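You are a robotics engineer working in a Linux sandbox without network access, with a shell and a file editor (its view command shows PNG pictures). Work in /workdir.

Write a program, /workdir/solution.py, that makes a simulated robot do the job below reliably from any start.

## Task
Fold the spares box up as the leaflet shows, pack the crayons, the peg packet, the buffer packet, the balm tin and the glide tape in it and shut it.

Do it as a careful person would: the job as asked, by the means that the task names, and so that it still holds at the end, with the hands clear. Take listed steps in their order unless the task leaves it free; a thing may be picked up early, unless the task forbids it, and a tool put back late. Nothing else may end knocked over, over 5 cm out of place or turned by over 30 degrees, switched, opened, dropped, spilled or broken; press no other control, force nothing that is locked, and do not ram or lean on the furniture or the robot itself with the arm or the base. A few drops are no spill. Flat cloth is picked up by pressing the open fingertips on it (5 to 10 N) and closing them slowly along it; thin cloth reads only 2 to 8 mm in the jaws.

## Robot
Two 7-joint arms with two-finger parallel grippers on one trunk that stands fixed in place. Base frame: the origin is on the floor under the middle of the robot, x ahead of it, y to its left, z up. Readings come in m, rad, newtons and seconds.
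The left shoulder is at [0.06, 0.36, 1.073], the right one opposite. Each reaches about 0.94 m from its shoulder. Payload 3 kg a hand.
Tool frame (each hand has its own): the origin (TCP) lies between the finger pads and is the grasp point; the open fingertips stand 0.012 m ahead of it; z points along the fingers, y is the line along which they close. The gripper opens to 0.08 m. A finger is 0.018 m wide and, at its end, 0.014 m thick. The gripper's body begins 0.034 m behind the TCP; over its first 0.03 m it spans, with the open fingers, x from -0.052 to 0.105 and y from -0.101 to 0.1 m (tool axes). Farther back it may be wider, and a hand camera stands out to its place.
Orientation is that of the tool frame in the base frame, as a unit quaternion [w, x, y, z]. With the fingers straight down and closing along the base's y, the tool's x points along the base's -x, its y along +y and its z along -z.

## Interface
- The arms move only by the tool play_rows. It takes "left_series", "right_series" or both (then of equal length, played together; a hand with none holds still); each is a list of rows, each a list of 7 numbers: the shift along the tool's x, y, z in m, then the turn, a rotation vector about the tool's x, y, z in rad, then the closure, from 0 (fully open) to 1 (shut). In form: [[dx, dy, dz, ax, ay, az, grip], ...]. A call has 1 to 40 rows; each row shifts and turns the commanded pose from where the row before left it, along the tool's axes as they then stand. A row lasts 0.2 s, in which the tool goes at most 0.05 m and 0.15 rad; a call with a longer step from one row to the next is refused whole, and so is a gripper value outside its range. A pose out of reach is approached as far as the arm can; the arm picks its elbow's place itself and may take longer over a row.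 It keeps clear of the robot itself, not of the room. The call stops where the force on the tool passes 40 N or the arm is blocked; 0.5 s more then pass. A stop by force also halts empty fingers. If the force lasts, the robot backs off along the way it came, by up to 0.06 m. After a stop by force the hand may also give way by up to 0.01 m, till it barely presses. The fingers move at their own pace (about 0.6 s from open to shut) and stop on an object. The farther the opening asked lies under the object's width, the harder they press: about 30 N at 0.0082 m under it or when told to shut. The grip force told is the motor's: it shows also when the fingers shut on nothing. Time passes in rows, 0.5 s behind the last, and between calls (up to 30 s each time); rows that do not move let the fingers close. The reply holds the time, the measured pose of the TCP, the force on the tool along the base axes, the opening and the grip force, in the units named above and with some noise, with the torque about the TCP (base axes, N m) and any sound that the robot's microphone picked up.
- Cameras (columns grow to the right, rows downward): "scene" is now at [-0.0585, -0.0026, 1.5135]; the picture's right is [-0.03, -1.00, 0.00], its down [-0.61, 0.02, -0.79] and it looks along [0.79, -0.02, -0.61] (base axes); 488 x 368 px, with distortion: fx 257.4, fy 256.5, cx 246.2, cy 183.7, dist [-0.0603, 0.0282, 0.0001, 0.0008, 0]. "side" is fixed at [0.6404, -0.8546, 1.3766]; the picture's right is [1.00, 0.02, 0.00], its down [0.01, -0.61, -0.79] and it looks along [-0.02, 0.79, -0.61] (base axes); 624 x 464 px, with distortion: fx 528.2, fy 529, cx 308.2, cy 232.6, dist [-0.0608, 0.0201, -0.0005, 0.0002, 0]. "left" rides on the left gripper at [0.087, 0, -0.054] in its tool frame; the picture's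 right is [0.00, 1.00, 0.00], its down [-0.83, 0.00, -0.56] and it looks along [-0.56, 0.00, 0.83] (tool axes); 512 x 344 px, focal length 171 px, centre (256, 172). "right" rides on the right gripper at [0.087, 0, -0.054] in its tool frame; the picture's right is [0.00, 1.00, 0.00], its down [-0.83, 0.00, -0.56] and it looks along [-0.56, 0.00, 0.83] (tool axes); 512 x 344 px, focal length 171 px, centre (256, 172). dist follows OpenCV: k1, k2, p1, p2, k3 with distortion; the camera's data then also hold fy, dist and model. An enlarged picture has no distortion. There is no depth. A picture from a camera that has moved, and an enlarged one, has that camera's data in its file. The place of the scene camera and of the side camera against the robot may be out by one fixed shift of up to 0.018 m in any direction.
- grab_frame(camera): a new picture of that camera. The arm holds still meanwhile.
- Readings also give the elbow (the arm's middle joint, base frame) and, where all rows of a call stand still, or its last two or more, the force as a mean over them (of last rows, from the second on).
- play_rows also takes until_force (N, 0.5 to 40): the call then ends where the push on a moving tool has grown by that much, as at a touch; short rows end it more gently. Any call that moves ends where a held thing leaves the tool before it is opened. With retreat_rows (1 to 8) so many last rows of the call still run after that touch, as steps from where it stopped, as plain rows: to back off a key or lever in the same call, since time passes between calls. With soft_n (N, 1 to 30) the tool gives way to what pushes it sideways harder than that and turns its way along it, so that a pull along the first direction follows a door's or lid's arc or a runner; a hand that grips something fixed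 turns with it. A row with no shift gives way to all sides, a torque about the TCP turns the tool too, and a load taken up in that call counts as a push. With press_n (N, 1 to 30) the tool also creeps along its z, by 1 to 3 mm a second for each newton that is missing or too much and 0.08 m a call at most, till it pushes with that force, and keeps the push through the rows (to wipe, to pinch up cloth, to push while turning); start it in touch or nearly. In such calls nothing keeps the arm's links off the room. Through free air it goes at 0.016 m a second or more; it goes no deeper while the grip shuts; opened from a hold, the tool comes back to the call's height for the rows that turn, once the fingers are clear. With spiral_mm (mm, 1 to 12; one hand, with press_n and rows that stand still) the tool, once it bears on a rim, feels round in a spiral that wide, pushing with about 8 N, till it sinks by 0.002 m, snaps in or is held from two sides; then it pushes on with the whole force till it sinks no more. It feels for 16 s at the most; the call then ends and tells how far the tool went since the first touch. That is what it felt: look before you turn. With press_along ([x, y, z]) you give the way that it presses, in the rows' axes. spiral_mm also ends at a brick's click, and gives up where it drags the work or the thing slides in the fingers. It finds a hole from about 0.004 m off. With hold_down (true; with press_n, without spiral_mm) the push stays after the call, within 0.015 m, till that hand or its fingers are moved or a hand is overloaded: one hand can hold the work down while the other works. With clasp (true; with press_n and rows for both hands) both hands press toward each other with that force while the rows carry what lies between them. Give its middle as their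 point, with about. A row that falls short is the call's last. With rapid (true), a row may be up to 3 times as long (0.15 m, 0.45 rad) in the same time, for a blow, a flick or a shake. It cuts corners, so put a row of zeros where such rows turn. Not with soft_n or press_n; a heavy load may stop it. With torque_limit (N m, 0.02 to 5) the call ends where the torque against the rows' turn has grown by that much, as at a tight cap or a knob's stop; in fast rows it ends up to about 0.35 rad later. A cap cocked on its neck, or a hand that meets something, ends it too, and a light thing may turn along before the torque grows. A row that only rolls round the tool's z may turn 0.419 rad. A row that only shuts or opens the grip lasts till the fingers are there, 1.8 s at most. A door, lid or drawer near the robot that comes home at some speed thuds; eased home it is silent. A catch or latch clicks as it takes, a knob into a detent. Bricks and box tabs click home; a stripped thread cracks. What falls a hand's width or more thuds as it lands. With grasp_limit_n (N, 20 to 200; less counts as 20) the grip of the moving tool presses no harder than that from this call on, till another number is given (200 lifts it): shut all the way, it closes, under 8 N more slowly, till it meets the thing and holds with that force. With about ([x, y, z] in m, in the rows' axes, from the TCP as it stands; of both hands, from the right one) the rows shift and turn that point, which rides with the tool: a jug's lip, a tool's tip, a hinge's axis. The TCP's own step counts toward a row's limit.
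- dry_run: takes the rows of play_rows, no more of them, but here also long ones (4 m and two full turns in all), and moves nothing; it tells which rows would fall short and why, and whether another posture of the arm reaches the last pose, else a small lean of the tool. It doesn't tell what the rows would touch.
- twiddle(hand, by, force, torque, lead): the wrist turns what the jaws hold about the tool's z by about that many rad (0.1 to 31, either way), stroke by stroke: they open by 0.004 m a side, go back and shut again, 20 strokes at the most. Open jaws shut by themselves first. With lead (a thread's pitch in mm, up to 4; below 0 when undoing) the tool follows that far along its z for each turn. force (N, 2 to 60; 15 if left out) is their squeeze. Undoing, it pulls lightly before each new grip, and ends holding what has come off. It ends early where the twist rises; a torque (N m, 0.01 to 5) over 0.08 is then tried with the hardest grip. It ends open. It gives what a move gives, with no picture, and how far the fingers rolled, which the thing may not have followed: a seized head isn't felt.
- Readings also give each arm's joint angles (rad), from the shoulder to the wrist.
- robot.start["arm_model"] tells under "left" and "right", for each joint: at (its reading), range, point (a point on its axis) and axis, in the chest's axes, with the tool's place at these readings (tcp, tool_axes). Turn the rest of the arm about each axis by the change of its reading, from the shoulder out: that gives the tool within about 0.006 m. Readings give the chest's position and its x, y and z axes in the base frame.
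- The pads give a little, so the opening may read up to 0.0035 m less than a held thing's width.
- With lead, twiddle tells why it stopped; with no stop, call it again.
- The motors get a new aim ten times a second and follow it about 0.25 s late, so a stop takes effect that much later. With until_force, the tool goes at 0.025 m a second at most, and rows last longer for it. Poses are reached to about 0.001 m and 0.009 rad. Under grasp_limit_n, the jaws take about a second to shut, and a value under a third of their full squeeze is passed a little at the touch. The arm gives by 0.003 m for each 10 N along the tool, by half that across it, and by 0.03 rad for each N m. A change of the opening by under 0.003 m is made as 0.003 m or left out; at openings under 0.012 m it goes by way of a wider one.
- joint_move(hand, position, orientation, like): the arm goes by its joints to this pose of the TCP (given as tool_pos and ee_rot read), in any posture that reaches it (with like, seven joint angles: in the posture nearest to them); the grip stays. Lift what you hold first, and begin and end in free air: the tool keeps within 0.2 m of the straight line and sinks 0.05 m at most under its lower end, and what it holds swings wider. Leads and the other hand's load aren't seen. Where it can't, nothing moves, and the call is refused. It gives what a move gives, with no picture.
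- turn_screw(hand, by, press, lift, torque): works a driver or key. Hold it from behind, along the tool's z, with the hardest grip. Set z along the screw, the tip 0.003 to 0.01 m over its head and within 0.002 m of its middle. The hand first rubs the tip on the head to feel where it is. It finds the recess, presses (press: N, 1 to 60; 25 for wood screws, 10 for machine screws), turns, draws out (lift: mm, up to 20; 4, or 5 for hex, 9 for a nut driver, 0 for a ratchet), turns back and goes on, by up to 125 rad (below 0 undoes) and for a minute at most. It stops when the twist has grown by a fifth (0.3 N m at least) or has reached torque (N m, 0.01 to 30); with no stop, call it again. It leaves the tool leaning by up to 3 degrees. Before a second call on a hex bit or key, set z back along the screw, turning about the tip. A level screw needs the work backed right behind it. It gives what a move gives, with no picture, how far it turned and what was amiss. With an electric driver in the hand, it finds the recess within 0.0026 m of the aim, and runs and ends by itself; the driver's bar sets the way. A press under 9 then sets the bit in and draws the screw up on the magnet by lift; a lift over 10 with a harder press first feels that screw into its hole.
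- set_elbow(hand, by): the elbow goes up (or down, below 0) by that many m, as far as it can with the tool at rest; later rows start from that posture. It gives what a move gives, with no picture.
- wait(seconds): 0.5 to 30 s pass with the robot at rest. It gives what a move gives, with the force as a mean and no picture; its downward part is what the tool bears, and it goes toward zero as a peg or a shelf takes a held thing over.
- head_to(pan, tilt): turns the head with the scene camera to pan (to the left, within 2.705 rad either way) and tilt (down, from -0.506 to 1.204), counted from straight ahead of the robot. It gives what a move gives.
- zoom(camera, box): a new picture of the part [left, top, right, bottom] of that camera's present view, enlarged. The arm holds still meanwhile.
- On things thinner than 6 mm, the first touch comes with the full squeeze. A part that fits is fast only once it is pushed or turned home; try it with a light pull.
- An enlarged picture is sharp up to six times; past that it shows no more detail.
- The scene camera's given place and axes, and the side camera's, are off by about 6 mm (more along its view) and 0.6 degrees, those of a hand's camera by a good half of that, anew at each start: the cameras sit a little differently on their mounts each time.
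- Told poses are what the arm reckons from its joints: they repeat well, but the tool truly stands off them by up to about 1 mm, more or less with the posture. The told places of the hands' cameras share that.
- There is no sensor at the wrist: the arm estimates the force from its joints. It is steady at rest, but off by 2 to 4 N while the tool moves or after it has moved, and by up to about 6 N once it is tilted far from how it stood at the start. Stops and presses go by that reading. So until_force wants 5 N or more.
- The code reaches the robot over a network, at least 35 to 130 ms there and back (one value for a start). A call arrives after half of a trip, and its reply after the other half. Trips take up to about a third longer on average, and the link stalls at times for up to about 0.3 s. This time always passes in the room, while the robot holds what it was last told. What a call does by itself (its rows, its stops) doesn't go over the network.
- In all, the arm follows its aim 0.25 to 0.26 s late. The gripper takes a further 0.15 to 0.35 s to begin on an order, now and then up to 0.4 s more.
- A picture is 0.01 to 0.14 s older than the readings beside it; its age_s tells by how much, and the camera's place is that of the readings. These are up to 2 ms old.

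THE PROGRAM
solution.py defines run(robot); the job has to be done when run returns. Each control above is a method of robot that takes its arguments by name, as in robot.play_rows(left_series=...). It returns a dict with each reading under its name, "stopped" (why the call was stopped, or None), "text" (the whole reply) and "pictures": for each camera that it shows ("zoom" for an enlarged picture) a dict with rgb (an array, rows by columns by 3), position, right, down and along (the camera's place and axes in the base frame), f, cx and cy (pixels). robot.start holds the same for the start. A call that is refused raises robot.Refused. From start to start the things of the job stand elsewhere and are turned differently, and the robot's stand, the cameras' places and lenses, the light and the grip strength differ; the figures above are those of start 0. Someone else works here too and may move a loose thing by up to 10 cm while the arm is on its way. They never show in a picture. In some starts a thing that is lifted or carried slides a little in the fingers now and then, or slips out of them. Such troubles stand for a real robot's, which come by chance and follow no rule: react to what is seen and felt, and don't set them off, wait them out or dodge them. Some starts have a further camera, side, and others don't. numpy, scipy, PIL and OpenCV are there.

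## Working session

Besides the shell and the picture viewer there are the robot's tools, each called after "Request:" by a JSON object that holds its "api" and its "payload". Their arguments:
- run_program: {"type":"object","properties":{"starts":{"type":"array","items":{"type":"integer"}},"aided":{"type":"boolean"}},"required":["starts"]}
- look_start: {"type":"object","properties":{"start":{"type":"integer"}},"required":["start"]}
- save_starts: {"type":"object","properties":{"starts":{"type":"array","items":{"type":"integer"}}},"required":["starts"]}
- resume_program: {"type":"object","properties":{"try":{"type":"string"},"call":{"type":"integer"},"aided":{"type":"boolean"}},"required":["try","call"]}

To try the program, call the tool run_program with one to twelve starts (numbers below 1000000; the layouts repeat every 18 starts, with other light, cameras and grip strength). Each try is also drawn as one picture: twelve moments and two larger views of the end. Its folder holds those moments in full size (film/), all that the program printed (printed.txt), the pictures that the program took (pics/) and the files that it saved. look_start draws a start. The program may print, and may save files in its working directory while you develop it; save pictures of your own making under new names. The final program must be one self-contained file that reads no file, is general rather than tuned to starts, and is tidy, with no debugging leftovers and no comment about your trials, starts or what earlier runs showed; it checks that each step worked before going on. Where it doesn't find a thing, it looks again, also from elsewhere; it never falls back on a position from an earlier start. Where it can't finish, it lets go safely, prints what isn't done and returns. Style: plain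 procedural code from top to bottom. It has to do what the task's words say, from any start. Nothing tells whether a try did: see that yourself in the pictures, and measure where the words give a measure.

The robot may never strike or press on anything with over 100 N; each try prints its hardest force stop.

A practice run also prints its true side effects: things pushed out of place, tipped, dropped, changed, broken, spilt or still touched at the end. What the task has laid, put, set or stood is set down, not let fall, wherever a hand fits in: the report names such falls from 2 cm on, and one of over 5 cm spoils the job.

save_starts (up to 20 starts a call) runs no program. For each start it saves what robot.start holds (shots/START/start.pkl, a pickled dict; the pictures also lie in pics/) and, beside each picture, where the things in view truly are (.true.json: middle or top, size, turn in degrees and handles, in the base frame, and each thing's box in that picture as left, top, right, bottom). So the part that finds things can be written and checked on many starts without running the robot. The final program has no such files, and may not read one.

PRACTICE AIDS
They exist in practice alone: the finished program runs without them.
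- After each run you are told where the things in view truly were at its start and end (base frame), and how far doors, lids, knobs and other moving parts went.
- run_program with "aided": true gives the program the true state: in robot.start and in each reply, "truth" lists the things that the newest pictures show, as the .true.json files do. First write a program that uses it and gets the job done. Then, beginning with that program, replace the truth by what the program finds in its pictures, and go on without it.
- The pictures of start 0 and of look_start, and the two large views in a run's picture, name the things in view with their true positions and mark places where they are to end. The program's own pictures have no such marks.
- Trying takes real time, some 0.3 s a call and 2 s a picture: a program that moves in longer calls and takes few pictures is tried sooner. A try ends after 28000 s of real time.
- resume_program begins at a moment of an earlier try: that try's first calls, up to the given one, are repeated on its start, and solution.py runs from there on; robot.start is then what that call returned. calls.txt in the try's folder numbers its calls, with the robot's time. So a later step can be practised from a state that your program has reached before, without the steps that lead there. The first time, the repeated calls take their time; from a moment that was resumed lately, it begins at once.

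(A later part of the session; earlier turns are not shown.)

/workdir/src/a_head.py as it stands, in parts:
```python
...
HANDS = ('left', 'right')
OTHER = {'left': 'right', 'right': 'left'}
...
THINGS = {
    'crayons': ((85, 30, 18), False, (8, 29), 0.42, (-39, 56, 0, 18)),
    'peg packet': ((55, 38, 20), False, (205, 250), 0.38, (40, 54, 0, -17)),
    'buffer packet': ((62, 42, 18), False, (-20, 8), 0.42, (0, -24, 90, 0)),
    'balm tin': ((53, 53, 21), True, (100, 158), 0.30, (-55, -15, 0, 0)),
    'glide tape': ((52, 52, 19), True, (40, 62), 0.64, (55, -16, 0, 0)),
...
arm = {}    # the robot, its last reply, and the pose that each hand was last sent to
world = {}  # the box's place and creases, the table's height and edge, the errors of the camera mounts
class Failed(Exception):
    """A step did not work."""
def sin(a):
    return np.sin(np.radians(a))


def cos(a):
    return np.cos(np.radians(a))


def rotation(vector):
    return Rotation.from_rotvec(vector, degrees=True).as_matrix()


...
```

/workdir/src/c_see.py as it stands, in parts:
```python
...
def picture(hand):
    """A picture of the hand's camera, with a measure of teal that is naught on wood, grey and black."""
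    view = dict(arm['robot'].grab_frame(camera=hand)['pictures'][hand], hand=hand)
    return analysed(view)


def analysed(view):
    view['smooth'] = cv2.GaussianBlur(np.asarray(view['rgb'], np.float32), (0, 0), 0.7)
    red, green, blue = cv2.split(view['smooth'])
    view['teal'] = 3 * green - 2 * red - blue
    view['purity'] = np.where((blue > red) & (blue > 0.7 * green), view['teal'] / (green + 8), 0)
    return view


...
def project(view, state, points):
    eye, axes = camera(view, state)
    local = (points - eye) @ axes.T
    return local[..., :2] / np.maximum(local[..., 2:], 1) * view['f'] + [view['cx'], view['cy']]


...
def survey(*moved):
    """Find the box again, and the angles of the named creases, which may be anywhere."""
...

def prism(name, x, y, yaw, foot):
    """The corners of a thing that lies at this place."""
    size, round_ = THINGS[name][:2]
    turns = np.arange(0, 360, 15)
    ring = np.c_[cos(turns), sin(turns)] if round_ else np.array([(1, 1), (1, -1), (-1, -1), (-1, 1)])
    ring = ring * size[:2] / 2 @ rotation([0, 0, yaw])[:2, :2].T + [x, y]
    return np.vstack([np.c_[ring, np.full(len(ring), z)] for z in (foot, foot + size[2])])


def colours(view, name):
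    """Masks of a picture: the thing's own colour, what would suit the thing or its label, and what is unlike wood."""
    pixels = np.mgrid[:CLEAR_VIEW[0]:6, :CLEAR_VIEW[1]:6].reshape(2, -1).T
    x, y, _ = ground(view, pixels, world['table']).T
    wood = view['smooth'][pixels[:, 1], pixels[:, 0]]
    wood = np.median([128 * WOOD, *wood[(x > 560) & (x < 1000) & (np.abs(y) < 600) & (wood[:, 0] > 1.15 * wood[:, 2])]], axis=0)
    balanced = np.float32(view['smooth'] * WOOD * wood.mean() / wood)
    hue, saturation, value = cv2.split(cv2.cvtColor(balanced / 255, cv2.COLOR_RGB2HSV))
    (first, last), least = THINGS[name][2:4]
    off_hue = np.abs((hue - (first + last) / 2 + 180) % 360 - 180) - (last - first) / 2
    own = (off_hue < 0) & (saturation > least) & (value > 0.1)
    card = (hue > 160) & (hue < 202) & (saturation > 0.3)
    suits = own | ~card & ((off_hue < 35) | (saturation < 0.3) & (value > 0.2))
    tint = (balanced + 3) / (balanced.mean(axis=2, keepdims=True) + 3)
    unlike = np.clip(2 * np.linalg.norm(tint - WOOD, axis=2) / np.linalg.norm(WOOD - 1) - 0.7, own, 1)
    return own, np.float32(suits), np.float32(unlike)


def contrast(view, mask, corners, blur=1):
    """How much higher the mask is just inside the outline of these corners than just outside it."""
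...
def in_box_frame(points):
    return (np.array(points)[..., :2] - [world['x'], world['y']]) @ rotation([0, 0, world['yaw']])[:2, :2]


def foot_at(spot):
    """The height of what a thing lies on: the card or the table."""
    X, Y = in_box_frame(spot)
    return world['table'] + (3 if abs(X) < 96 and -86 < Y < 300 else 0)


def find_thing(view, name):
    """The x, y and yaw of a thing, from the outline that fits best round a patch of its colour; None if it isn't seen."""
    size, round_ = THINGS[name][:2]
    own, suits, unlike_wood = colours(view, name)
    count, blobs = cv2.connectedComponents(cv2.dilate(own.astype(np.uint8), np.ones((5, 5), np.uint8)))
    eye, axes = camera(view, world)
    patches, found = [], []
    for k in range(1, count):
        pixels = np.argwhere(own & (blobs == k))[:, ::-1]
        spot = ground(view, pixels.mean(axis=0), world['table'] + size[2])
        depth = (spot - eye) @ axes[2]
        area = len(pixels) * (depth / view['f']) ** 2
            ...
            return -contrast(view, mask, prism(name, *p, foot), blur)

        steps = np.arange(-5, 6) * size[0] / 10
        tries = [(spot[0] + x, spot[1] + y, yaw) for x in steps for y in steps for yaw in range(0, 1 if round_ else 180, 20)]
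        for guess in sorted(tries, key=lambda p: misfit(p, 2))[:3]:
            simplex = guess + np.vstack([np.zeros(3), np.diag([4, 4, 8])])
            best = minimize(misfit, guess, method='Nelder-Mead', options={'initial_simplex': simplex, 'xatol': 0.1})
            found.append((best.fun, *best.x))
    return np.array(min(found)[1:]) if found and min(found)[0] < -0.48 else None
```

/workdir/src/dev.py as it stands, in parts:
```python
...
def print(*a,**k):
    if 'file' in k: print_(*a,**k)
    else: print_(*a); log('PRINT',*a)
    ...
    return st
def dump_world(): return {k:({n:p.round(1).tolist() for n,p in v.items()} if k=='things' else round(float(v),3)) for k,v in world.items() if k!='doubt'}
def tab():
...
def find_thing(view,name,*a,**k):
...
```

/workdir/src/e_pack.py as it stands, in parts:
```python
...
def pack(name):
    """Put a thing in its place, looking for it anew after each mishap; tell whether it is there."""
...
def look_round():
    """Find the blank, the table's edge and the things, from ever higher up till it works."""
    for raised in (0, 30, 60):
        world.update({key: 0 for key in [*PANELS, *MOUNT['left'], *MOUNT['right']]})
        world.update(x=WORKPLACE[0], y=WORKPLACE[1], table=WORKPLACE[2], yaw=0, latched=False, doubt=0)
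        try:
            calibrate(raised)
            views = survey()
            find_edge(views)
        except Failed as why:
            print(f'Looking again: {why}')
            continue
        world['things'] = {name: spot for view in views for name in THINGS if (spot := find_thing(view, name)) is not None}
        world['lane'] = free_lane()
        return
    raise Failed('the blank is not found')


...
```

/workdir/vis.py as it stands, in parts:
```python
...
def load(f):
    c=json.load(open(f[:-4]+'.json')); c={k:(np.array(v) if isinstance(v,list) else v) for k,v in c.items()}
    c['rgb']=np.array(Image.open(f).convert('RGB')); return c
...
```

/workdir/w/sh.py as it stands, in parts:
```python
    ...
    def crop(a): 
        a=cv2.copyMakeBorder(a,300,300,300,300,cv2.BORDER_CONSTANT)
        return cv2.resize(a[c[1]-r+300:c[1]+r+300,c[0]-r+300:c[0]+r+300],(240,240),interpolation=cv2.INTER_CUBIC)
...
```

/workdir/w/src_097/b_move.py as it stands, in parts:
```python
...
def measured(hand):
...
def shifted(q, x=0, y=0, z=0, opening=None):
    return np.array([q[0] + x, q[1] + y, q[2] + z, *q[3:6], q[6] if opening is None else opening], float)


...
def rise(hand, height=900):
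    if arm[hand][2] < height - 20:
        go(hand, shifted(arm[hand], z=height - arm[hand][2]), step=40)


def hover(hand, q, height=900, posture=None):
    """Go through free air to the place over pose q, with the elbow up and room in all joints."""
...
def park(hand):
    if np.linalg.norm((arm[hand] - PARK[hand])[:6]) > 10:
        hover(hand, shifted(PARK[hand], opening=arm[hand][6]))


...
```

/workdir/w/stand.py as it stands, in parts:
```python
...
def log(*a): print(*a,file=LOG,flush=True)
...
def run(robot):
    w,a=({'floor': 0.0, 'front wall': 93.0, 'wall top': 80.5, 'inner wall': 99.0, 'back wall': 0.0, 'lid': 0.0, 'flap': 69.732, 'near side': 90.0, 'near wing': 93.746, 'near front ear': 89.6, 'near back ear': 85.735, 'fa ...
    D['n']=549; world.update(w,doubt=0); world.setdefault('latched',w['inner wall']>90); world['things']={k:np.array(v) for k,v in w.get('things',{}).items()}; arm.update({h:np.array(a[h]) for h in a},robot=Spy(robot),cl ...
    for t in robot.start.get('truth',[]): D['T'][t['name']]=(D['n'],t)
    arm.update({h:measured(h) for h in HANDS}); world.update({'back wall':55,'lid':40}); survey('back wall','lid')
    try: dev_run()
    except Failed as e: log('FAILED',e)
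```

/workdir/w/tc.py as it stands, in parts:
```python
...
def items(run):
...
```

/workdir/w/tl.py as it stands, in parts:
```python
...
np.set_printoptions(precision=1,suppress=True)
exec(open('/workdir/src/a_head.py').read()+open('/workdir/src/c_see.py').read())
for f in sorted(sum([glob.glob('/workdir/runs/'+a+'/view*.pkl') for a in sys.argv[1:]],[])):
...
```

```bash
cd /workdir && cat > w/drop.py <<'E'
# test harness: the first carry of each thing ends with the jaws opening on the way
global go, put
rng=np.random.default_rng(SEED)
_go=go; S={'armed':False}
def go(hand,*poses,**o):
    if S['armed'] and len(poses)==2 and o.get('step')==25:
        S['armed']=False
        way=np.vstack([arm[hand],poses]); P=np.vstack([np.linspace(a,b,max(2,int(np.linalg.norm((b-a)[:3])/3)),endpoint=False) for a,b in zip(way,way[1:])])
        B=in_box_frame(P[:,:2]); w=np.exp(-((B[:,1]-300)/35)**2)+np.exp(-((B[:,1]-85)/35)**2)+np.exp(-((B[:,1]+88)/35)**2)+0.5*(np.abs(B[:,1])<86)
        i=int(rng.choice(len(P),p=w/w.sum())); j=max(i-16,0); k=min(i+16,len(P)-1); wd=measured(hand)[6]+6
        log('DROP at',B[i])
        _go(hand,P[j],shifted(P[min(j+7,k)],opening=wd),shifted(P[k],opening=wd),step=25)
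        raise Failed('test drop')
    return _go(hand,*poses,**o)
_put=put
def put(hand,name,spot,m):
    try: _put(hand,name,spot,m)
    except Failed as e:
        if 'test drop' not in str(e): raise
        raise KeyError(hand)
def record(hand,name):
    rise(hand); picture(hand); survey(); t=D['T'][name][1]; c=np.array(t['centre'])*1000; views=[]
    hand='left' if c[1]>world['y']+130 else 'right'; park(OTHER[hand])
    for dx,dy in ((0,0),(-50,70),(-50,-70),(50,0)):
        hover(hand,[c[0]+10+dx,c[1]+dy,world['table']+150,-10,0,0,80],880); views.append(picture(hand))
    t=D['T'][name][1]; log('LANDED',name,in_box_frame(np.array(t['centre'])*1000),t)
    pickle.dump(dict(views=[{k:v for k,v in w.items() if k not in('smooth','teal','purity')} for w in views],world=dict(world),name=name,things={k:v[1] for k,v in D['T'].items() if k in THINGS}),open(f"fall_{name[:3]}_{D['n']}.pkl",'wb'))
    return t
_so=set_down
for name in THINGS:
    S['armed']=True
    import builtins
    globals()['set_down']=lambda h,p: None if measured(h)[6]>12 and arm[h][6]>5 and False else _so(h,p)
    _wait=wait
    def w2(s):
        if s==1 and not S['armed'] and not S.get(name): S[name]=1; raise KeyError('x')
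        _wait(s)
    globals()['wait']=w2
    try: pack(name)
    except KeyError: pass
    globals()['wait']=_wait
    hand=min(HANDS,key=lambda h:arm[h][2])
    t=record(hand,name)
    if t['tilt']<4 and t['foot_top_z'][0]<0.7445: log('PACKED',name,pack(name))
E
sed 's/SEED/1/' w/drop.py | ./R 097_start23 'pack crayons' vis; grep -c "left the tool" runs/097_start2[358]/printed.txt runs/097_start31/printed.txt
```

```text
097_start23 409
runs/097_start23/printed.txt:0
runs/097_start25/printed.txt:0
runs/097_start28/printed.txt:0
runs/097_start31/printed.txt:0
```

Request:
{"api": "resume_program", "payload": {"try": "097_start23", "call": 409, "aided": true}}

```text
start 23: the program ran to its end; ended at 1448 s after 428 calls; force stops 3, the hardest at 63 N; side effects: spares crayons was dropped, not set down; crayons was let fall 5 cm into its place; balm tin was let fall 4 cm into its place; picture: runs/101_start23/film.png
truly, at the start (base frame, m): spares box middle [0.726, -0.127, 0.741], turned 12.0 degrees; crayons middle [0.643, 0.333, 0.749], turned -36.0 degrees; spares box inside top [0.726, -0.125, 0.743], turned 12.0 degrees; peg packet middle [0.83, 0.302, 0.75], turned -84.0 degrees; buffer packet middle [0.633, -0.419, 0.749], turned -123.0 degrees; balm tin middle [0.726, -0.42, 0.75], turned -57.0 degrees; glide tape middle [0.836, -0.411, 0.749], turned -99.0 degrees; spares box left front ear middle [0.63, -0.262, 0.741], turned to -0.0 degrees (shut 90.0, open 0.0); spares box left lid wing middle [0.571, 0.068, 0.741], turned to 0.0 degrees (shut 90.0, open 0.0); spares box lid flap middle [0.66, 0.188, 0.741], turned to 0.0 degrees (shut 90.0, open 0.0); spares box lid middle [0.681, 0.088, 0.741], turned to 0.0 degrees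 (shut 90.0, open 0.0); spares box left side middle [0.607, -0.152, 0.741], turned to 0.0 degrees (shut 90.0, open 0.0); spares box inner wall middle [0.761, -0.293, 0.741], turned to -0.0 degrees (shut 90.0, open 0.0); spares box wall top middle [0.755, -0.265, 0.741], turned to -0.0 degrees (shut 90.0, open 0.0); spares box front wall middle [0.75, -0.237, 0.741], turned to -0.0 degrees (shut 90.0, open 0.0); spares box left back ear middle [0.584, -0.043, 0.741], turned to 0.0 degrees (shut 90.0, open 0.0)
truly, at the end (base frame, m): spares box middle [0.558, -0.199, 0.741], turned 26.0 degrees; crayons middle [0.542, -0.082, 0.752], turned 15.0 degrees; spares box inside top [0.558, -0.197, 0.743], turned 26.0 degrees; peg packet middle [0.568, -0.136, 0.753], turned 26.0 degrees; buffer packet middle [0.571, -0.226, 0.752], turned -64.0 degrees; balm tin middle [0.554, -0.225, 0.771], turned -31.0 degrees; glide tape middle [0.616, -0.193, 0.752], turned -176.0 degrees; spares box wall top middle [0.595, -0.274, 0.793], turned to 89.4 degrees (shut 90.0, open 0.0); spares box right side middle [0.644, -0.156, 0.767], turned to 90.9 degrees (shut 90.0, open 0.0); spares box right front ear middle [0.655, -0.244, 0.767], turned to 89.6 degrees (shut 90.0, open 0.0); spares box inner wall middle [0.594, -0.27, 0.767], turned to 89.8 degrees (shut 90.0, open 0.0); spares box front wall middle [0.597, -0.277, 0.767], turned to 89.4 degrees (shut 90.0, open 0.0); spares box right back ear middle [0.58, -0.089, 0.767], turned to 78.3 degrees (shut 90.0, open 0.0); spares box left front ear middle [0.535, -0.304, 0.767], turned to 89.6 degrees (shut 90.0, open 0.0); spares box left side middle [0.472, -0.242, 0.767], turned to 89.5 degrees (shut 90.0, open 0.0); spares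 box left back ear middle [0.459, -0.152, 0.767], turned to 85.1 degrees (shut 90.0, open 0.0)
truly, parts that move: spares box left front ear turns from 90 (shut) to 0 (open) degrees: -0 at the start, -42 to 147 on the way, 89.6 at the end; spares box left lid wing turns from 90 (shut) to 0 (open) degrees: 0 at the start, 0 to 156.1 on the way, 93 at the end; spares box lid flap turns from 90 (shut) to 0 (open) degrees: 0 at the start, 0 to 123.7 on the way, 72.6 at the end; spares box lid turns from 90 (shut) to 0 (open) degrees: 0 at the start, -0.7 to 2.1 on the way, -0 at the end; spares box left side turns from 90 (shut) to 0 (open) degrees: 0 at the start, 0 to 150.8 on the way, 89.5 at the end; spares box inner wall turns from 90 (shut) to 0 (open) degrees: -0 at the start, -0 to 110.1 on the way, 89.8 at the end; spares box wall top turns from 90 (shut) to 0 (open) degrees: -0 at the start, -0.1 to 98.4 on the way, 89.4 at the end; spares box front wall turns from 90 (shut) to 0 (open) degrees: -0 at the start, -0.1 to 90.5 on the way, 89.4 at the end
Broke off while packing the crayons: the box is not where it was
Broke off while packing the crayons: the box is not where it was
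Broke off while packing the crayons: the box is not where it was
Broke off while packing the buffer packet: the fingers have met something beside it
Broke off while packing the buffer packet: the fingers have met something beside it
Broke off while packing the glide tape: something is in the way of setting it down
Broke off while packing the glide tape: it is not in the jaws
Broke off while packing the glide tape: stopped in row 2 (right hand): the force on the tool passed its limit at 63 N (the readings are from after the stop); the commanded pose is now the measured one
Broke off while packing the glide tape: stopped in row 2 (right hand): the force on the tool passed its limit at 47 N (the readings are from after the stop); the commanded pose is now the measured one
```

```bash
cd /workdir && ./M 'DROP|LANDED|PACKED|PRINT|CHECK|SEE|FAILED|^!' 260 | head -120; ls runs/101_start23/*.pkl | grep fall
```

```text
== runs/101_start23
DROP at [48.3 79.8]
SEE #429 True 678/738 1s [ 572.6 -121.3 1.6] err[ 0.8 0.6 -0.2] sN=90 sF=91 eNf=90 eFf=90 eNb=85 eFb=87 h1=90(+4) h2=79 h3=100 fl=73(+3) wN=93 wF=94 in=51
LANDED crayons [ 32.3 102.4] {'name': 'crayons', 'centre': [0.602, -0.018, 0.752], 'size': [0.085, 0.03, 0.018], 'yaw': 5.0, 'tilt': 0, 'foot_top_z': [0.743, 0.761]}
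CHECK right put 29 301 [ -2.8 26.3 -10.4]
PRINT Broke off while packing the crayons: the box is not where it was
SEE #467 True 573/622 1s [ 588.7 -131.2 11.5] err[ 1. -3.5 -0.2] sN=90 sF=91 eNf=90 eFf=90 eNb=85(-6) eFb=83(-5) h1=90(+3) h2=79 h3=100 fl=73(-3) wN=93 wF=94 in=67
CHECK right put 41 316 [ -0.9 43.2 -10. ]
PRINT Broke off while packing the crayons: the box is not where it was
SEE #496 True 598/642 1s [ 592.9 -130.8 13.7] err[ 1. -2.9 -0.3] sN=90 sF=91 eNf=90 eFf=90 eNb=85(-3) eFb=81(-5) h1=90(+3) h2=79 h3=100 fl=73(-3) wN=93 wF=94 in=71
CHECK right put 45 279 [-11.7 36.5 -10.2]
!#515 put>set_down R z11.2 w32.5 q[ 31 45 1 100 -1 35 28] F [ 0. -0. 0.] [ 2. -1. 1.] stopped in row 16 (right hand): the force on the tool changed by as much as was asked
PRINT Broke off while packing the crayons: the box is not where it was
SEE #525 True 578/625 1s [ 594.7 -130.4 14.3] err[ 1.3 -3.5 -0.3] sN=90 sF=91 eNf=90 eFf=90 eNb=85(-4) eFb=80(-6) h1=90(+3) h2=79 h3=100 fl=73(-4) wN=93 wF=94 in=73
CHECK right put 41 277 [-19.5 40.7 -12.1]
PACKED crayons True
DROP at [35.6 54. ]
SEE #581 True 388/398 2s [ 557.7 -203.2 26.1] err[ 0.7 -2. 0.2] sN=90 sF=91 eNf=90 eFf=90 eNb=85 eFb=78 h1=90(+3) h2=79 h3=100 fl=73 wN=93 wF=94 in=36
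LANDED peg packet [140. 98.6] {'name': 'peg packet', 'centre': [0.64, -0.053, 0.75], 'size': [0.055, 0.038, 0.02], 'yaw': 12.0, 'tilt': 0, 'foot_top_z': [0.74, 0.76]}
CHECK left put 145 208 [ 2. -0.8 0.1]
PACKED peg packet True
DROP at [ 16.8 -104.3]
SEE #630 True 492/532 1s [ 557.4 -205. 25.6] err[ 0.4 -3.9 -0.3] sN=90 sF=91 eNf=90 eFf=90 eNb=85(-3) eFb=78(-4) h1=90(+3) h2=79 h3=100 fl=73(-3) wN=93 wF=94 in=36
LANDED buffer packet [ 8.6 -133.9] {'name': 'buffer packet', 'centre': [0.623, -0.322, 0.749], 'size': [0.062, 0.042, 0.018], 'yaw': -96.0, 'tilt': 0, 'foot_top_z': [0.74, 0.758]}
!#647 put>take R z8.6 w57.7 q[ -9 35 11 121 -15 25 -69] F [-0. 0. 1.] [ 0. -0. 1.] stopped in row 5 (right hand): the force on the tool changed by as much as was asked
PRINT Broke off while packing the buffer packet: the fingers have met something beside it
SEE #655 True 495/541 1s [ 558. -205.6 25.5] err[ 1. -4.4 -0.4] sN=90 sF=91 eNf=90 eFf=90 eNb=85(-5) eFb=78(-5) h1=90(+4) h2=80 h3=99 fl=73(-5) wN=93 wF=94 in=36
!#664 put>take R z8.3 w52.6 q[ -7 35 10 122 -14 24 -71] F [ 0. -0. 0.] [ 2. -1. 2.] stopped in row 5 (right hand): the force on the tool changed by as much as was asked
PRINT Broke off while packing the buffer packet: the fingers have met something beside it
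SEE #672 True 495/535 1s [ 557.6 -205.4 25.6] err[ 0.6 -4.2 -0.3] sN=90 sF=91 eNf=90 eFf=90 eNb=85(-4) eFb=78(-6) h1=90(+4) h2=81 h3=98 fl=73(-4) wN=93 wF=94 in=36
CHECK right put 185 239 [-1.3 4. 0.1]
PACKED buffer packet True
DROP at [-39.8 -15. ]
SEE #712 True 448/535 1s [ 557.1 -206.5 25.5] err[ 0.1 -5.2 -0.4] sN=90 sF=91 eNf=90 eFf=90 eNb=85(-5) eFb=78(-7) h1=90(+4) h2=81 h3=98 fl=73(-5) wN=93 wF=94 in=35
LANDED balm tin [-13. -15.4] {'name': 'balm tin', 'centre': [0.552, -0.226, 0.771], 'size': [0.053, 0.053, 0.021], 'yaw': -31.0, 'tilt': 0, 'foot_top_z': [0.761, 0.782]}
!#732 fetch>set_down R z24.3 w51.2 q[ 17 41 -15 134 -6 -32 -162] F [ 0. -1. 1.] [ 5. -1. 0.] stopped in row 5 (right hand): the force on the tool changed by as much as was asked
PRINT Broke off while packing the glide tape: something is in the way of setting it down
SEE #740 True 505/548 1s [ 558. -205.6 25.6] err[ 0.9 -4.1 -0.4] sN=90 sF=91 eNf=90 eFf=90 eNb=85(-4) eFb=78(-5) h1=90(+4) h2=81 h3=98 fl=73(-4) wN=93 wF=94 in=36
PRINT Broke off while packing the glide tape: it is not in the jaws
SEE #758 True 497/540 1s [ 558.5 -205.2 25.6] err[ 1.4 -3.6 -0.4] sN=90 sF=91 eNf=90 eFf=90 eNb=85(-4) eFb=78(-7) h1=90(+4) h2=81 h3=98 fl=73(-4) wN=93 wF=94 in=37
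DROP at [ 0.4 -87.7]
SEE #778 True 501/541 0s [ 558.2 -205.1 25.7] err[ 1. -3.5 -0.3] sN=90 sF=91 eNf=90 eFf=90 eNb=85(-4) eFb=78(-7) h1=90(+4) h2=81 h3=98 fl=73(-3) wN=93 wF=94 in=36
LANDED glide tape [ -12.1 -121.7] {'name': 'glide tape', 'centre': [0.6, -0.32, 0.749], 'size': [0.052, 0.052, 0.019], 'yaw': -113.0, 'tilt': 0, 'foot_top_z': [0.74, 0.759]}
!#794 put>take R z52.1 w67.8 q[ 15 27 -10 128 14 26 -7] F [1. 0. 2.] [ 3. -2. 6.] h289 h390 stopped in row 2 (right hand): F at 63 N (the readings are from after the stop)
PRINT Broke off while packing the glide tape: stopped in row 2 (right hand): F at 63 N (the readings are from after the stop)
SEE #801 True 503/545 1s [ 558.8 -204.2 25.8] err[ 1.2 -3.5 -0.3] sN=90 sF=91 eNf=90 eFf=90 eNb=85(-3) eFb=78(-4) h1=89(+4) h2=89(-8) h3=90(+9) fl=73(-3) wN=93 wF=94 in=37
!#809 put>take R z52.1 w62.4 q[ 14 27 -10 128 14 26 -7] F [-1. -1. 1.] [ 2. -2. 8.] stopped in row 2 (right hand): F at 47 N (the readings are from after the stop)
PRINT Broke off while packing the glide tape: stopped in row 2 (right hand): F at 47 N (the readings are from after the stop)
SEE #817 True 498/541 1s [ 558.7 -202.9 26. ] err[ 0.6 -4. -0.4] sN=90 sF=91 eNf=90 eFf=90 eNb=85(-4) eFb=78(-5) h1=89(+4) h2=89(-9) h3=90(+9) fl=73(-3) wN=93 wF=94 in=37
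CHECK right put 102 167 [0.3 2. 0.2]
!#833 put>set_down R z10.6 w51.0 q[ 16 36 1 119 -1 26 -9] F [ 0. -2. 0.] [3. 2. 3.] stopped in row 15 (right hand): the force on the tool changed by as much as was asked
PACKED glide tape True
runs/101_start23/fall_bal_721.pkl
runs/101_start23/fall_buf_639.pkl
runs/101_start23/fall_cra_438.pkl
runs/101_start23/fall_gli_787.pkl
runs/101_start23/fall_peg_590.pkl
```

View /workdir/runs/101_start23/film.png

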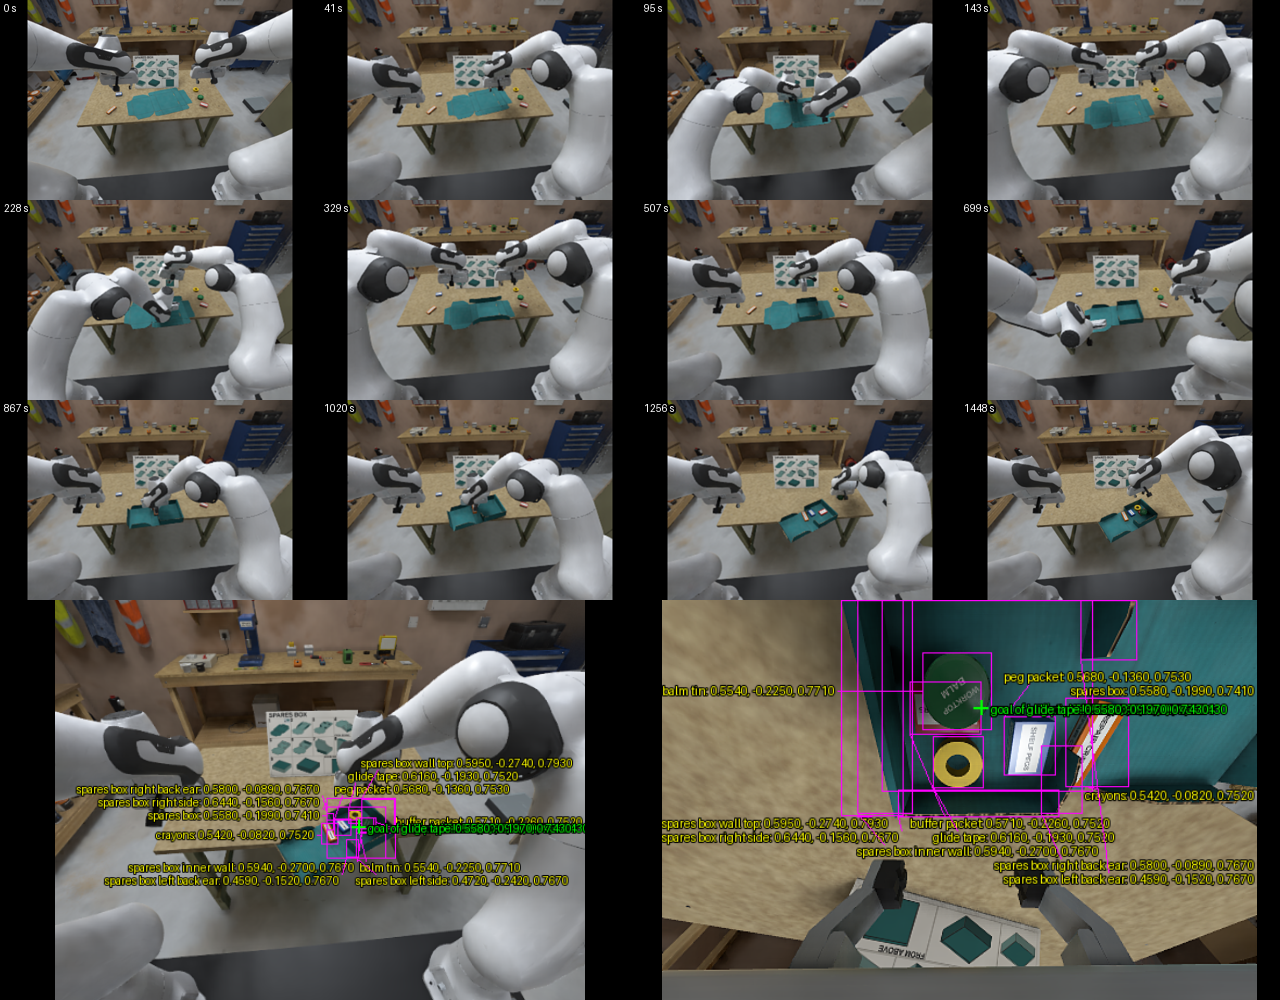

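```bash
cd /workdir && python3 - <<'E'
import pickle,glob,numpy as np,cv2
from PIL import Image
fs=sorted(glob.glob('runs/101_start23/fall*.pkl'))
W=Image.new('RGB',(256*5,200*4))
for i,f in enumerate(fs):
    d=pickle.load(open(f,'rb')); c=np.array(d['things'][d['name']]['centre'])
    for j,v in enumerate(d['views']):
        A=np.array([v['right'],v['down'],v['along']]); l=A@(c-v['position']); u=l[:2]/l[2]*v['f']+[v['cx'],v['cy']]
        W.paste(Image.fromarray(np.uint8(v['rgb'])).crop((int(u[0])-96,int(u[1])-75,int(u[0])+96,int(u[1])+75)).resize((256,200)),(256*i,200*j))
W.save('w/m.png')
# finger outline
v=d['views'][0]; im=np.uint8(v['rgb']).copy(); im=cv2.resize(im,None,fx=3,fy=3,interpolation=cv2.INTER_CUBIC)
A=np.array([[0,1,0],[-.83,0,-.56],[-.56,0,.83]]); eye=np.array([87,0,-54])
def P(p): l=A@(np.array(p)-eye); return tuple(np.int32((l[:2]/l[2]*171+[256,172])*3+1))
for y,col in((40,(255,0,0)),(54,(0,255,0)),(64,(0,0,255)),(74,(255,255,0))):
    for x in(9,-9):
        cv2.line(im,P([x,y,12]),P([x,y,-34]),col,1)
for z in(12,0,-12,-23,-34): cv2.line(im,P([9,40,z]),P([9,74,z]),(255,0,255),1)
Image.fromarray(im[600:1032,850:1450]).save('w/f.png')
E
```

```text
(no output)
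```

View /workdir/w/m.png

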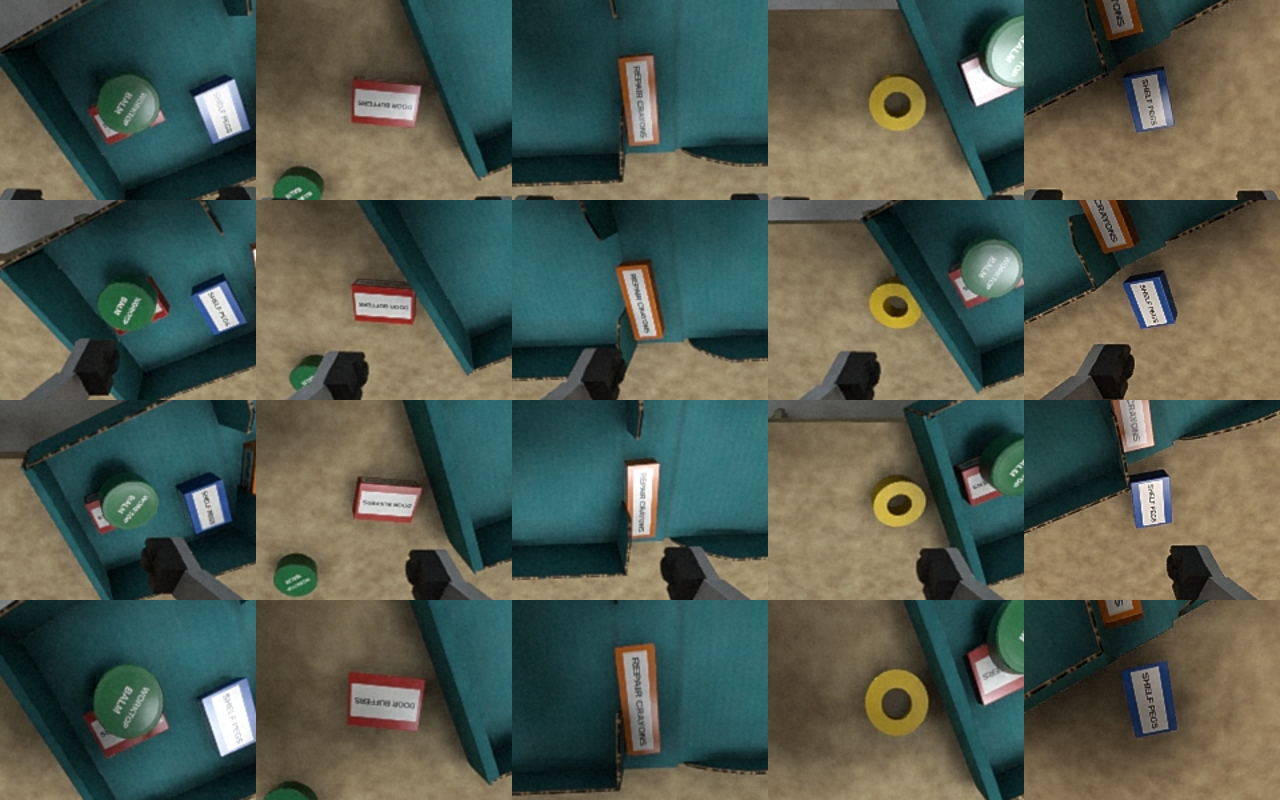

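View /workdir/w/f.png

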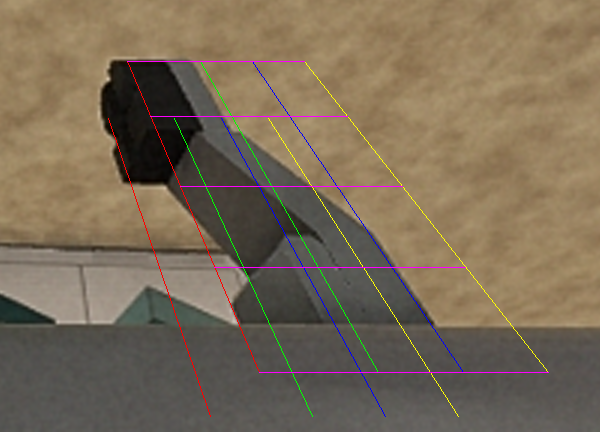

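```bash
cd /workdir && rm -rf w/src_100 && cp -r src w/src_100 && python3 - <<'E'
import re
def sub(f,a,b,n=1):
    s=open(f).read(); assert s.count(a)>=1,(f,a); open(f,'w').write(s.replace(a,b) if n==0 else s.replace(a,b,n))
c='src/c_see.py'
s=open(c).read()
i=s.index('def prism('); j=s.index('def colours(')
s=s[:i]+'''def block(size, round_):
    """The corners of a thing of this size round its middle: the lower ones, then the upper ones."""
    turns = np.arange(0, 360, 15)
    ring = np.c_[cos(turns), sin(turns)] if round_ else np.array([(1, 1), (1, -1), (-1, -1), (-1, 1)])
    return np.vstack([np.c_[ring, np.full(len(ring), z)] for z in (-1, 1)]) * size / 2


def prism(name, x, y, yaw, foot):
    """The corners of a thing that lies level at this place."""
    size = world['sizes'][name]
    return block(size, THINGS[name][1]) @ rotation([0, 0, yaw]).T + [x, y, foot + size[2] / 2]


'''+s[j:]
s=s.replace('''def find_thing(view, name):
    """The x, y and yaw of a thing, from the outline that fits best round a patch of its colour; None if it isn't seen."""
    size, round_ = THINGS[name][:2]
''','''def find_thing(view, name, least=0.48):
    """The x, y and yaw of a thing, from the outline that fits best round a patch of its colour; None if it isn't seen."""
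    size, round_ = world['sizes'][name], THINGS[name][1]
''')
s=s.replace("min(found)[0] < -0.48 else None","min(found)[0] < -least else None")
s=s.rstrip('\n')+'''


def fit_fallen(views, name, spot):
    """The middle and the axes of a thing near this spot that may lie anyhow, and how well its outline fits."""
    size, round_ = THINGS[name][:2]
    corners, foot = block(size, round_), foot_at(spot)
    masks = [suits * unlike_wood for _, suits, unlike_wood in (colours(view, name) for view in views)]

    def axes(p):
        return Rotation.from_euler('ZYX', p[3:], degrees=True).as_matrix()

    def misfit(p, blur=1):
        points = corners @ axes(p).T + p[:3]
        sunk = max(foot - 1 - points[:, 2].min(), 0)
        return sunk / 40 - np.mean([contrast(view, mask, points, blur) for view, mask in zip(views, masks)])

    def refined(guess, blur, calls):
        simplex = guess + np.vstack([np.zeros(6), np.diag([3, 3, 3, 8, 8, 8]) * blur])
        return minimize(misfit, guess, (blur,), 'Nelder-Mead', options={'initial_simplex': simplex, 'maxfev': calls}).x

    def resting(turn, lift):
        p = np.array([*spot[:2], 0, *turn])
        p[2] = foot + lift - (corners @ axes(p).T)[:, 2].min()
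        return p

    if round_:
        kinds = [[(yaw, pitch, 0) for yaw in range(0, 360, 20)] for pitch in (0, 25, 50, 75)]
    else:
        kinds = [[(yaw, pitch, roll) for yaw in range(0, 360, 20)] for pitch in (0, 30, 65) for roll in (0, 40, 90)]
    guesses = [min((resting(turn, lift) for turn in turns), key=lambda p: misfit(p, 2)) for turns in kinds for lift in (0, 20)]
    guesses = sorted((refined(guess, 2, 100) for guess in guesses), key=misfit)[:4]
    best = min((refined(refined(guess, 1, 250), 0.6, 200) for guess in guesses), key=lambda p: misfit(p, 0.6))
    return best[:3], axes(best), -misfit(best)


'''
open(c,'w').write(s)
sub('src/e_pack.py',"latched=False, doubt=0)\n","latched=False, doubt=0)\n        world['sizes'] = {name: thing[0] for name, thing in THINGS.items()}\n")
sub('R',"world.update(w,doubt=0);","world.update(w,doubt=0); world.setdefault('sizes',{{k:v[0] for k,v in THINGS.items()}});")
sub('src/dev.py',"if k=='things' else round(float(v),3))","if k=='things' else {n:tuple(map(int,p)) for n,p in v.items()} if k=='sizes' else round(float(v),3))")
E
cat > w/tf.py <<'E'
import pickle,glob,sys,time,numpy as np,cv2
from PIL import Image
from multiprocessing import Pool
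np.set_printoptions(precision=1,suppress=True)
exec(open('/workdir/src/a_head.py').read()+open('/workdir/src/c_see.py').read())
def one(f):
    d=pickle.load(open(f,'rb')); world.update(d['world']); world['sizes']={k:v[0] for k,v in THINGS.items()}
    name=d['name']; t=d['things'][name]; c=np.array(t['centre'])*1000; V=[analysed(v) for v in d['views']]
    spot=d.get('spot'); spot=np.r_[c[:2]+[5,-5],0] if spot is None else spot
    t0=time.time(); m,A,sc=fit_fallen(V,name,spot); P=block(*THINGS[name][:2])@A.T+m
    tilt=np.degrees(np.arccos(abs(A[2,2])))
    s=f"{f[14:]:32} true tilt {t['tilt']:3} foot {t['foot_top_z'][0]*1000-740:.0f} | tilt {tilt:.0f} foot {P[:,2].min()-740:.0f} err {m-c} score {sc:.2f} {time.time()-t0:.0f}s"
    ims=[]
    for v in V[:3]:
        u=project(v,world,c); im=cv2.resize(np.uint8(v['rgb']),None,fx=2,fy=2,interpolation=cv2.INTER_CUBIC)
        cv2.polylines(im,[np.int32(cv2.convexHull(np.float32(project(v,world,P)))*2+.5)],True,(255,0,255),1)
        ims.append(np.array(Image.fromarray(im).crop((int(2*u[0])-105,int(2*u[1])-105,int(2*u[0])+105,int(2*u[1])+105))))
    return s,np.hstack(ims),t['tilt']>3 or t['foot_top_z'][0]>.745
fs=sorted(sum([glob.glob('/workdir/runs/'+a+'/fall*.pkl') for a in sys.argv[1:]],[]))
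with Pool(4) as p: R=p.map(one,fs)
for r in R: print(r[0])
I=[r[1] for r in R if r[2]][:12] or [R[0][1]]
if len(I)%2: I.append(I[0]*0)
Image.fromarray(np.vstack([np.hstack(I[k:k+2]) for k in range(0,len(I),2)])).save('/workdir/w/m.png')
E
nproc; OMP_NUM_THREADS=1 python3 w/tf.py '101*'
```

```text
2
101_start23/fall_bal_721.pkl     true tilt   0 foot 21 | tilt 12 foot 14 err [ 2.  -0.6 -1.5] score 0.72 4s
101_start23/fall_buf_639.pkl     true tilt   0 foot 0 | tilt 22 foot -1 err [0.7 0.6 6.2] score 0.89 4s
101_start23/fall_cra_438.pkl     true tilt   0 foot 3 | tilt 21 foot 2 err [1.1 0.5 4.9] score 0.64 3s
101_start23/fall_gli_787.pkl     true tilt   0 foot 0 | tilt 7 foot 1 err [0.  0.2 4.6] score 0.82 4s
101_start23/fall_peg_590.pkl     true tilt   0 foot 0 | tilt 10 foot 1 err [ 0.1 -0.5  4.6] score 0.90 3s
```

```bash
cd /workdir && python3 - <<'E'
import pickle,glob,sys,time,numpy as np,cv2
from PIL import Image
np.set_printoptions(precision=1,suppress=True)
exec(open('/workdir/src/a_head.py').read()+open('/workdir/src/c_see.py').read())
rows=[]
for f in sorted(glob.glob('runs/101*/fall*.pkl')):
    d=pickle.load(open(f,'rb')); world.update(d['world']); world['sizes']={k:v[0] for k,v in THINGS.items()}
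    name=d['name']; t=d['things'][name]; c=np.array(t['centre'])*1000; P=prism(name,*c[:2],t['yaw'],t['foot_top_z'][0]*1000); ims=[]
    for v in [analysed(v) for v in d['views']][1:4]:
        o,s,u=colours(v,name); q=project(v,world,c)
        for im in (np.uint8(v['rgb']),np.dstack([np.uint8(255*s*u)]*3)):
            im=cv2.resize(im,None,fx=3,fy=3,interpolation=cv2.INTER_NEAREST)
            cv2.polylines(im,[np.int32(cv2.convexHull(np.float32(project(v,world,P)))*3+1.5)],True,(255,0,255),1)
            ims.append(np.array(Image.fromarray(im).crop((int(3*q[0])-110,int(3*q[1])-110,int(3*q[0])+110,int(3*q[1])+110))))
    rows.append(np.hstack(ims))
Image.fromarray(np.vstack(rows)).save('w/m.png')
E
```

```text
(no output)
```

View /workdir/w/m.png

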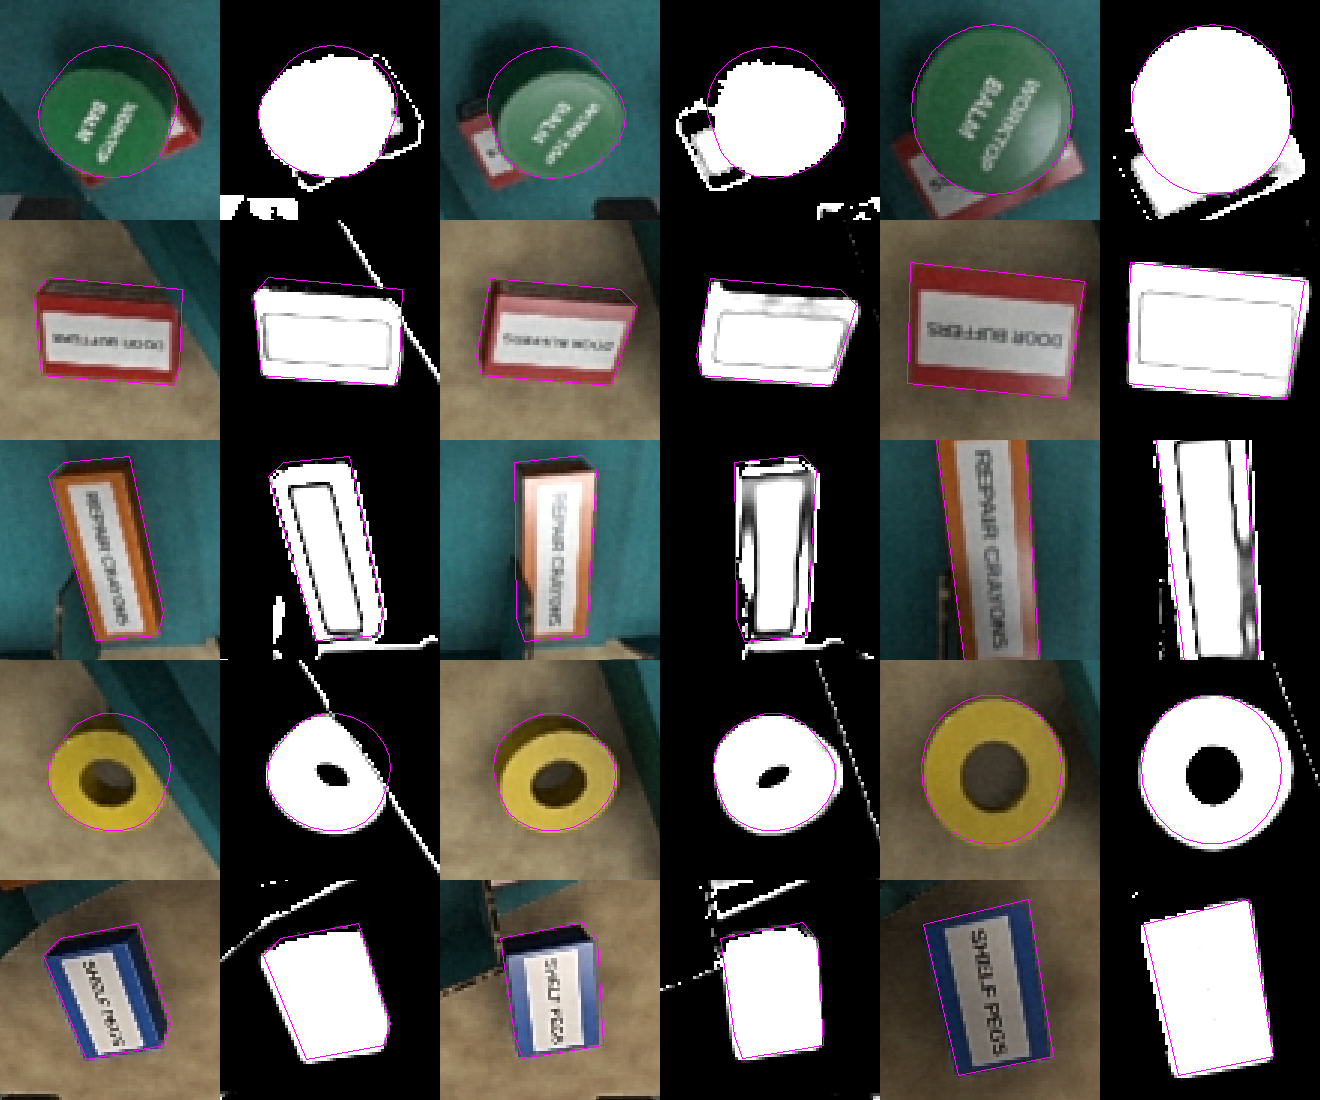

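```bash
cd /workdir && cat > w/drop.py <<'E'
# data harness: each thing is let go over a wall and then photographed
global go
rng=np.random.default_rng(SEED)
_go=go; S={'armed':False}
def go(hand,*poses,**o):
    if S['armed'] and len(poses)==2 and o.get('step')==25:
        S['armed']=False
        way=np.vstack([arm[hand],poses]); P=np.vstack([np.linspace(a,b,max(2,int(np.linalg.norm((b-a)[:3])/3)),endpoint=False) for a,b in zip(way,way[1:])])
        B=in_box_frame(P[:,:2]); w=1e-9+np.exp(-((B[:,1]-310)/18)**2)+np.exp(-((B[:,1]-88)/18)**2)+np.exp(-((B[:,1]+80)/18)**2)+0.25*(np.abs(B[:,1])<70)
        i=int(rng.choice(len(P),p=w/w.sum())); j=max(i-7,0); k=min(i+16,len(P)-1); wd=measured(hand)[6]+6
        log('DROP at',B[i])
        _go(hand,P[j],shifted(P[min(j+7,k)],opening=wd),shifted(P[k],opening=wd),step=25)
        raise KeyError('test drop')
    return _go(hand,*poses,**o)
def record(hand,name):
    rise(hand); picture(hand); survey(); t=D['T'][name][1]; c=np.array(t['centre'])*1000; views=[]
    hand='left' if c[1]>world['y']+130 else 'right'; park(OTHER[hand])
    for dx,dy in ((76,0),(-15,0),(100,85),(100,-85)):
        hover(hand,[c[0]+dx,c[1]+dy,world['table']+130,-10,0,0,80],870); views.append(picture(hand))
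    t=D['T'][name][1]; log('LANDED',name,in_box_frame(np.array(t['centre'])*1000),t['tilt'],t['foot_top_z'])
    pickle.dump(dict(views=[{k:v for k,v in w.items() if k not in('smooth','teal','purity')} for w in views],world=dict(world),name=name,things={k:v[1] for k,v in D['T'].items() if k in THINGS}),open(f"fall_{name[:3]}_{D['n']}.pkl",'wb'))
for name in THINGS:
    S['armed']=True
    try: pack(name)
    except KeyError: pass
    record(min(HANDS,key=lambda h:arm[h][2]),name)
E
sed 's/SEED/2/' w/drop.py | ./R 097_start23 'pack crayons' vis
```

```text
097_start23 409
```

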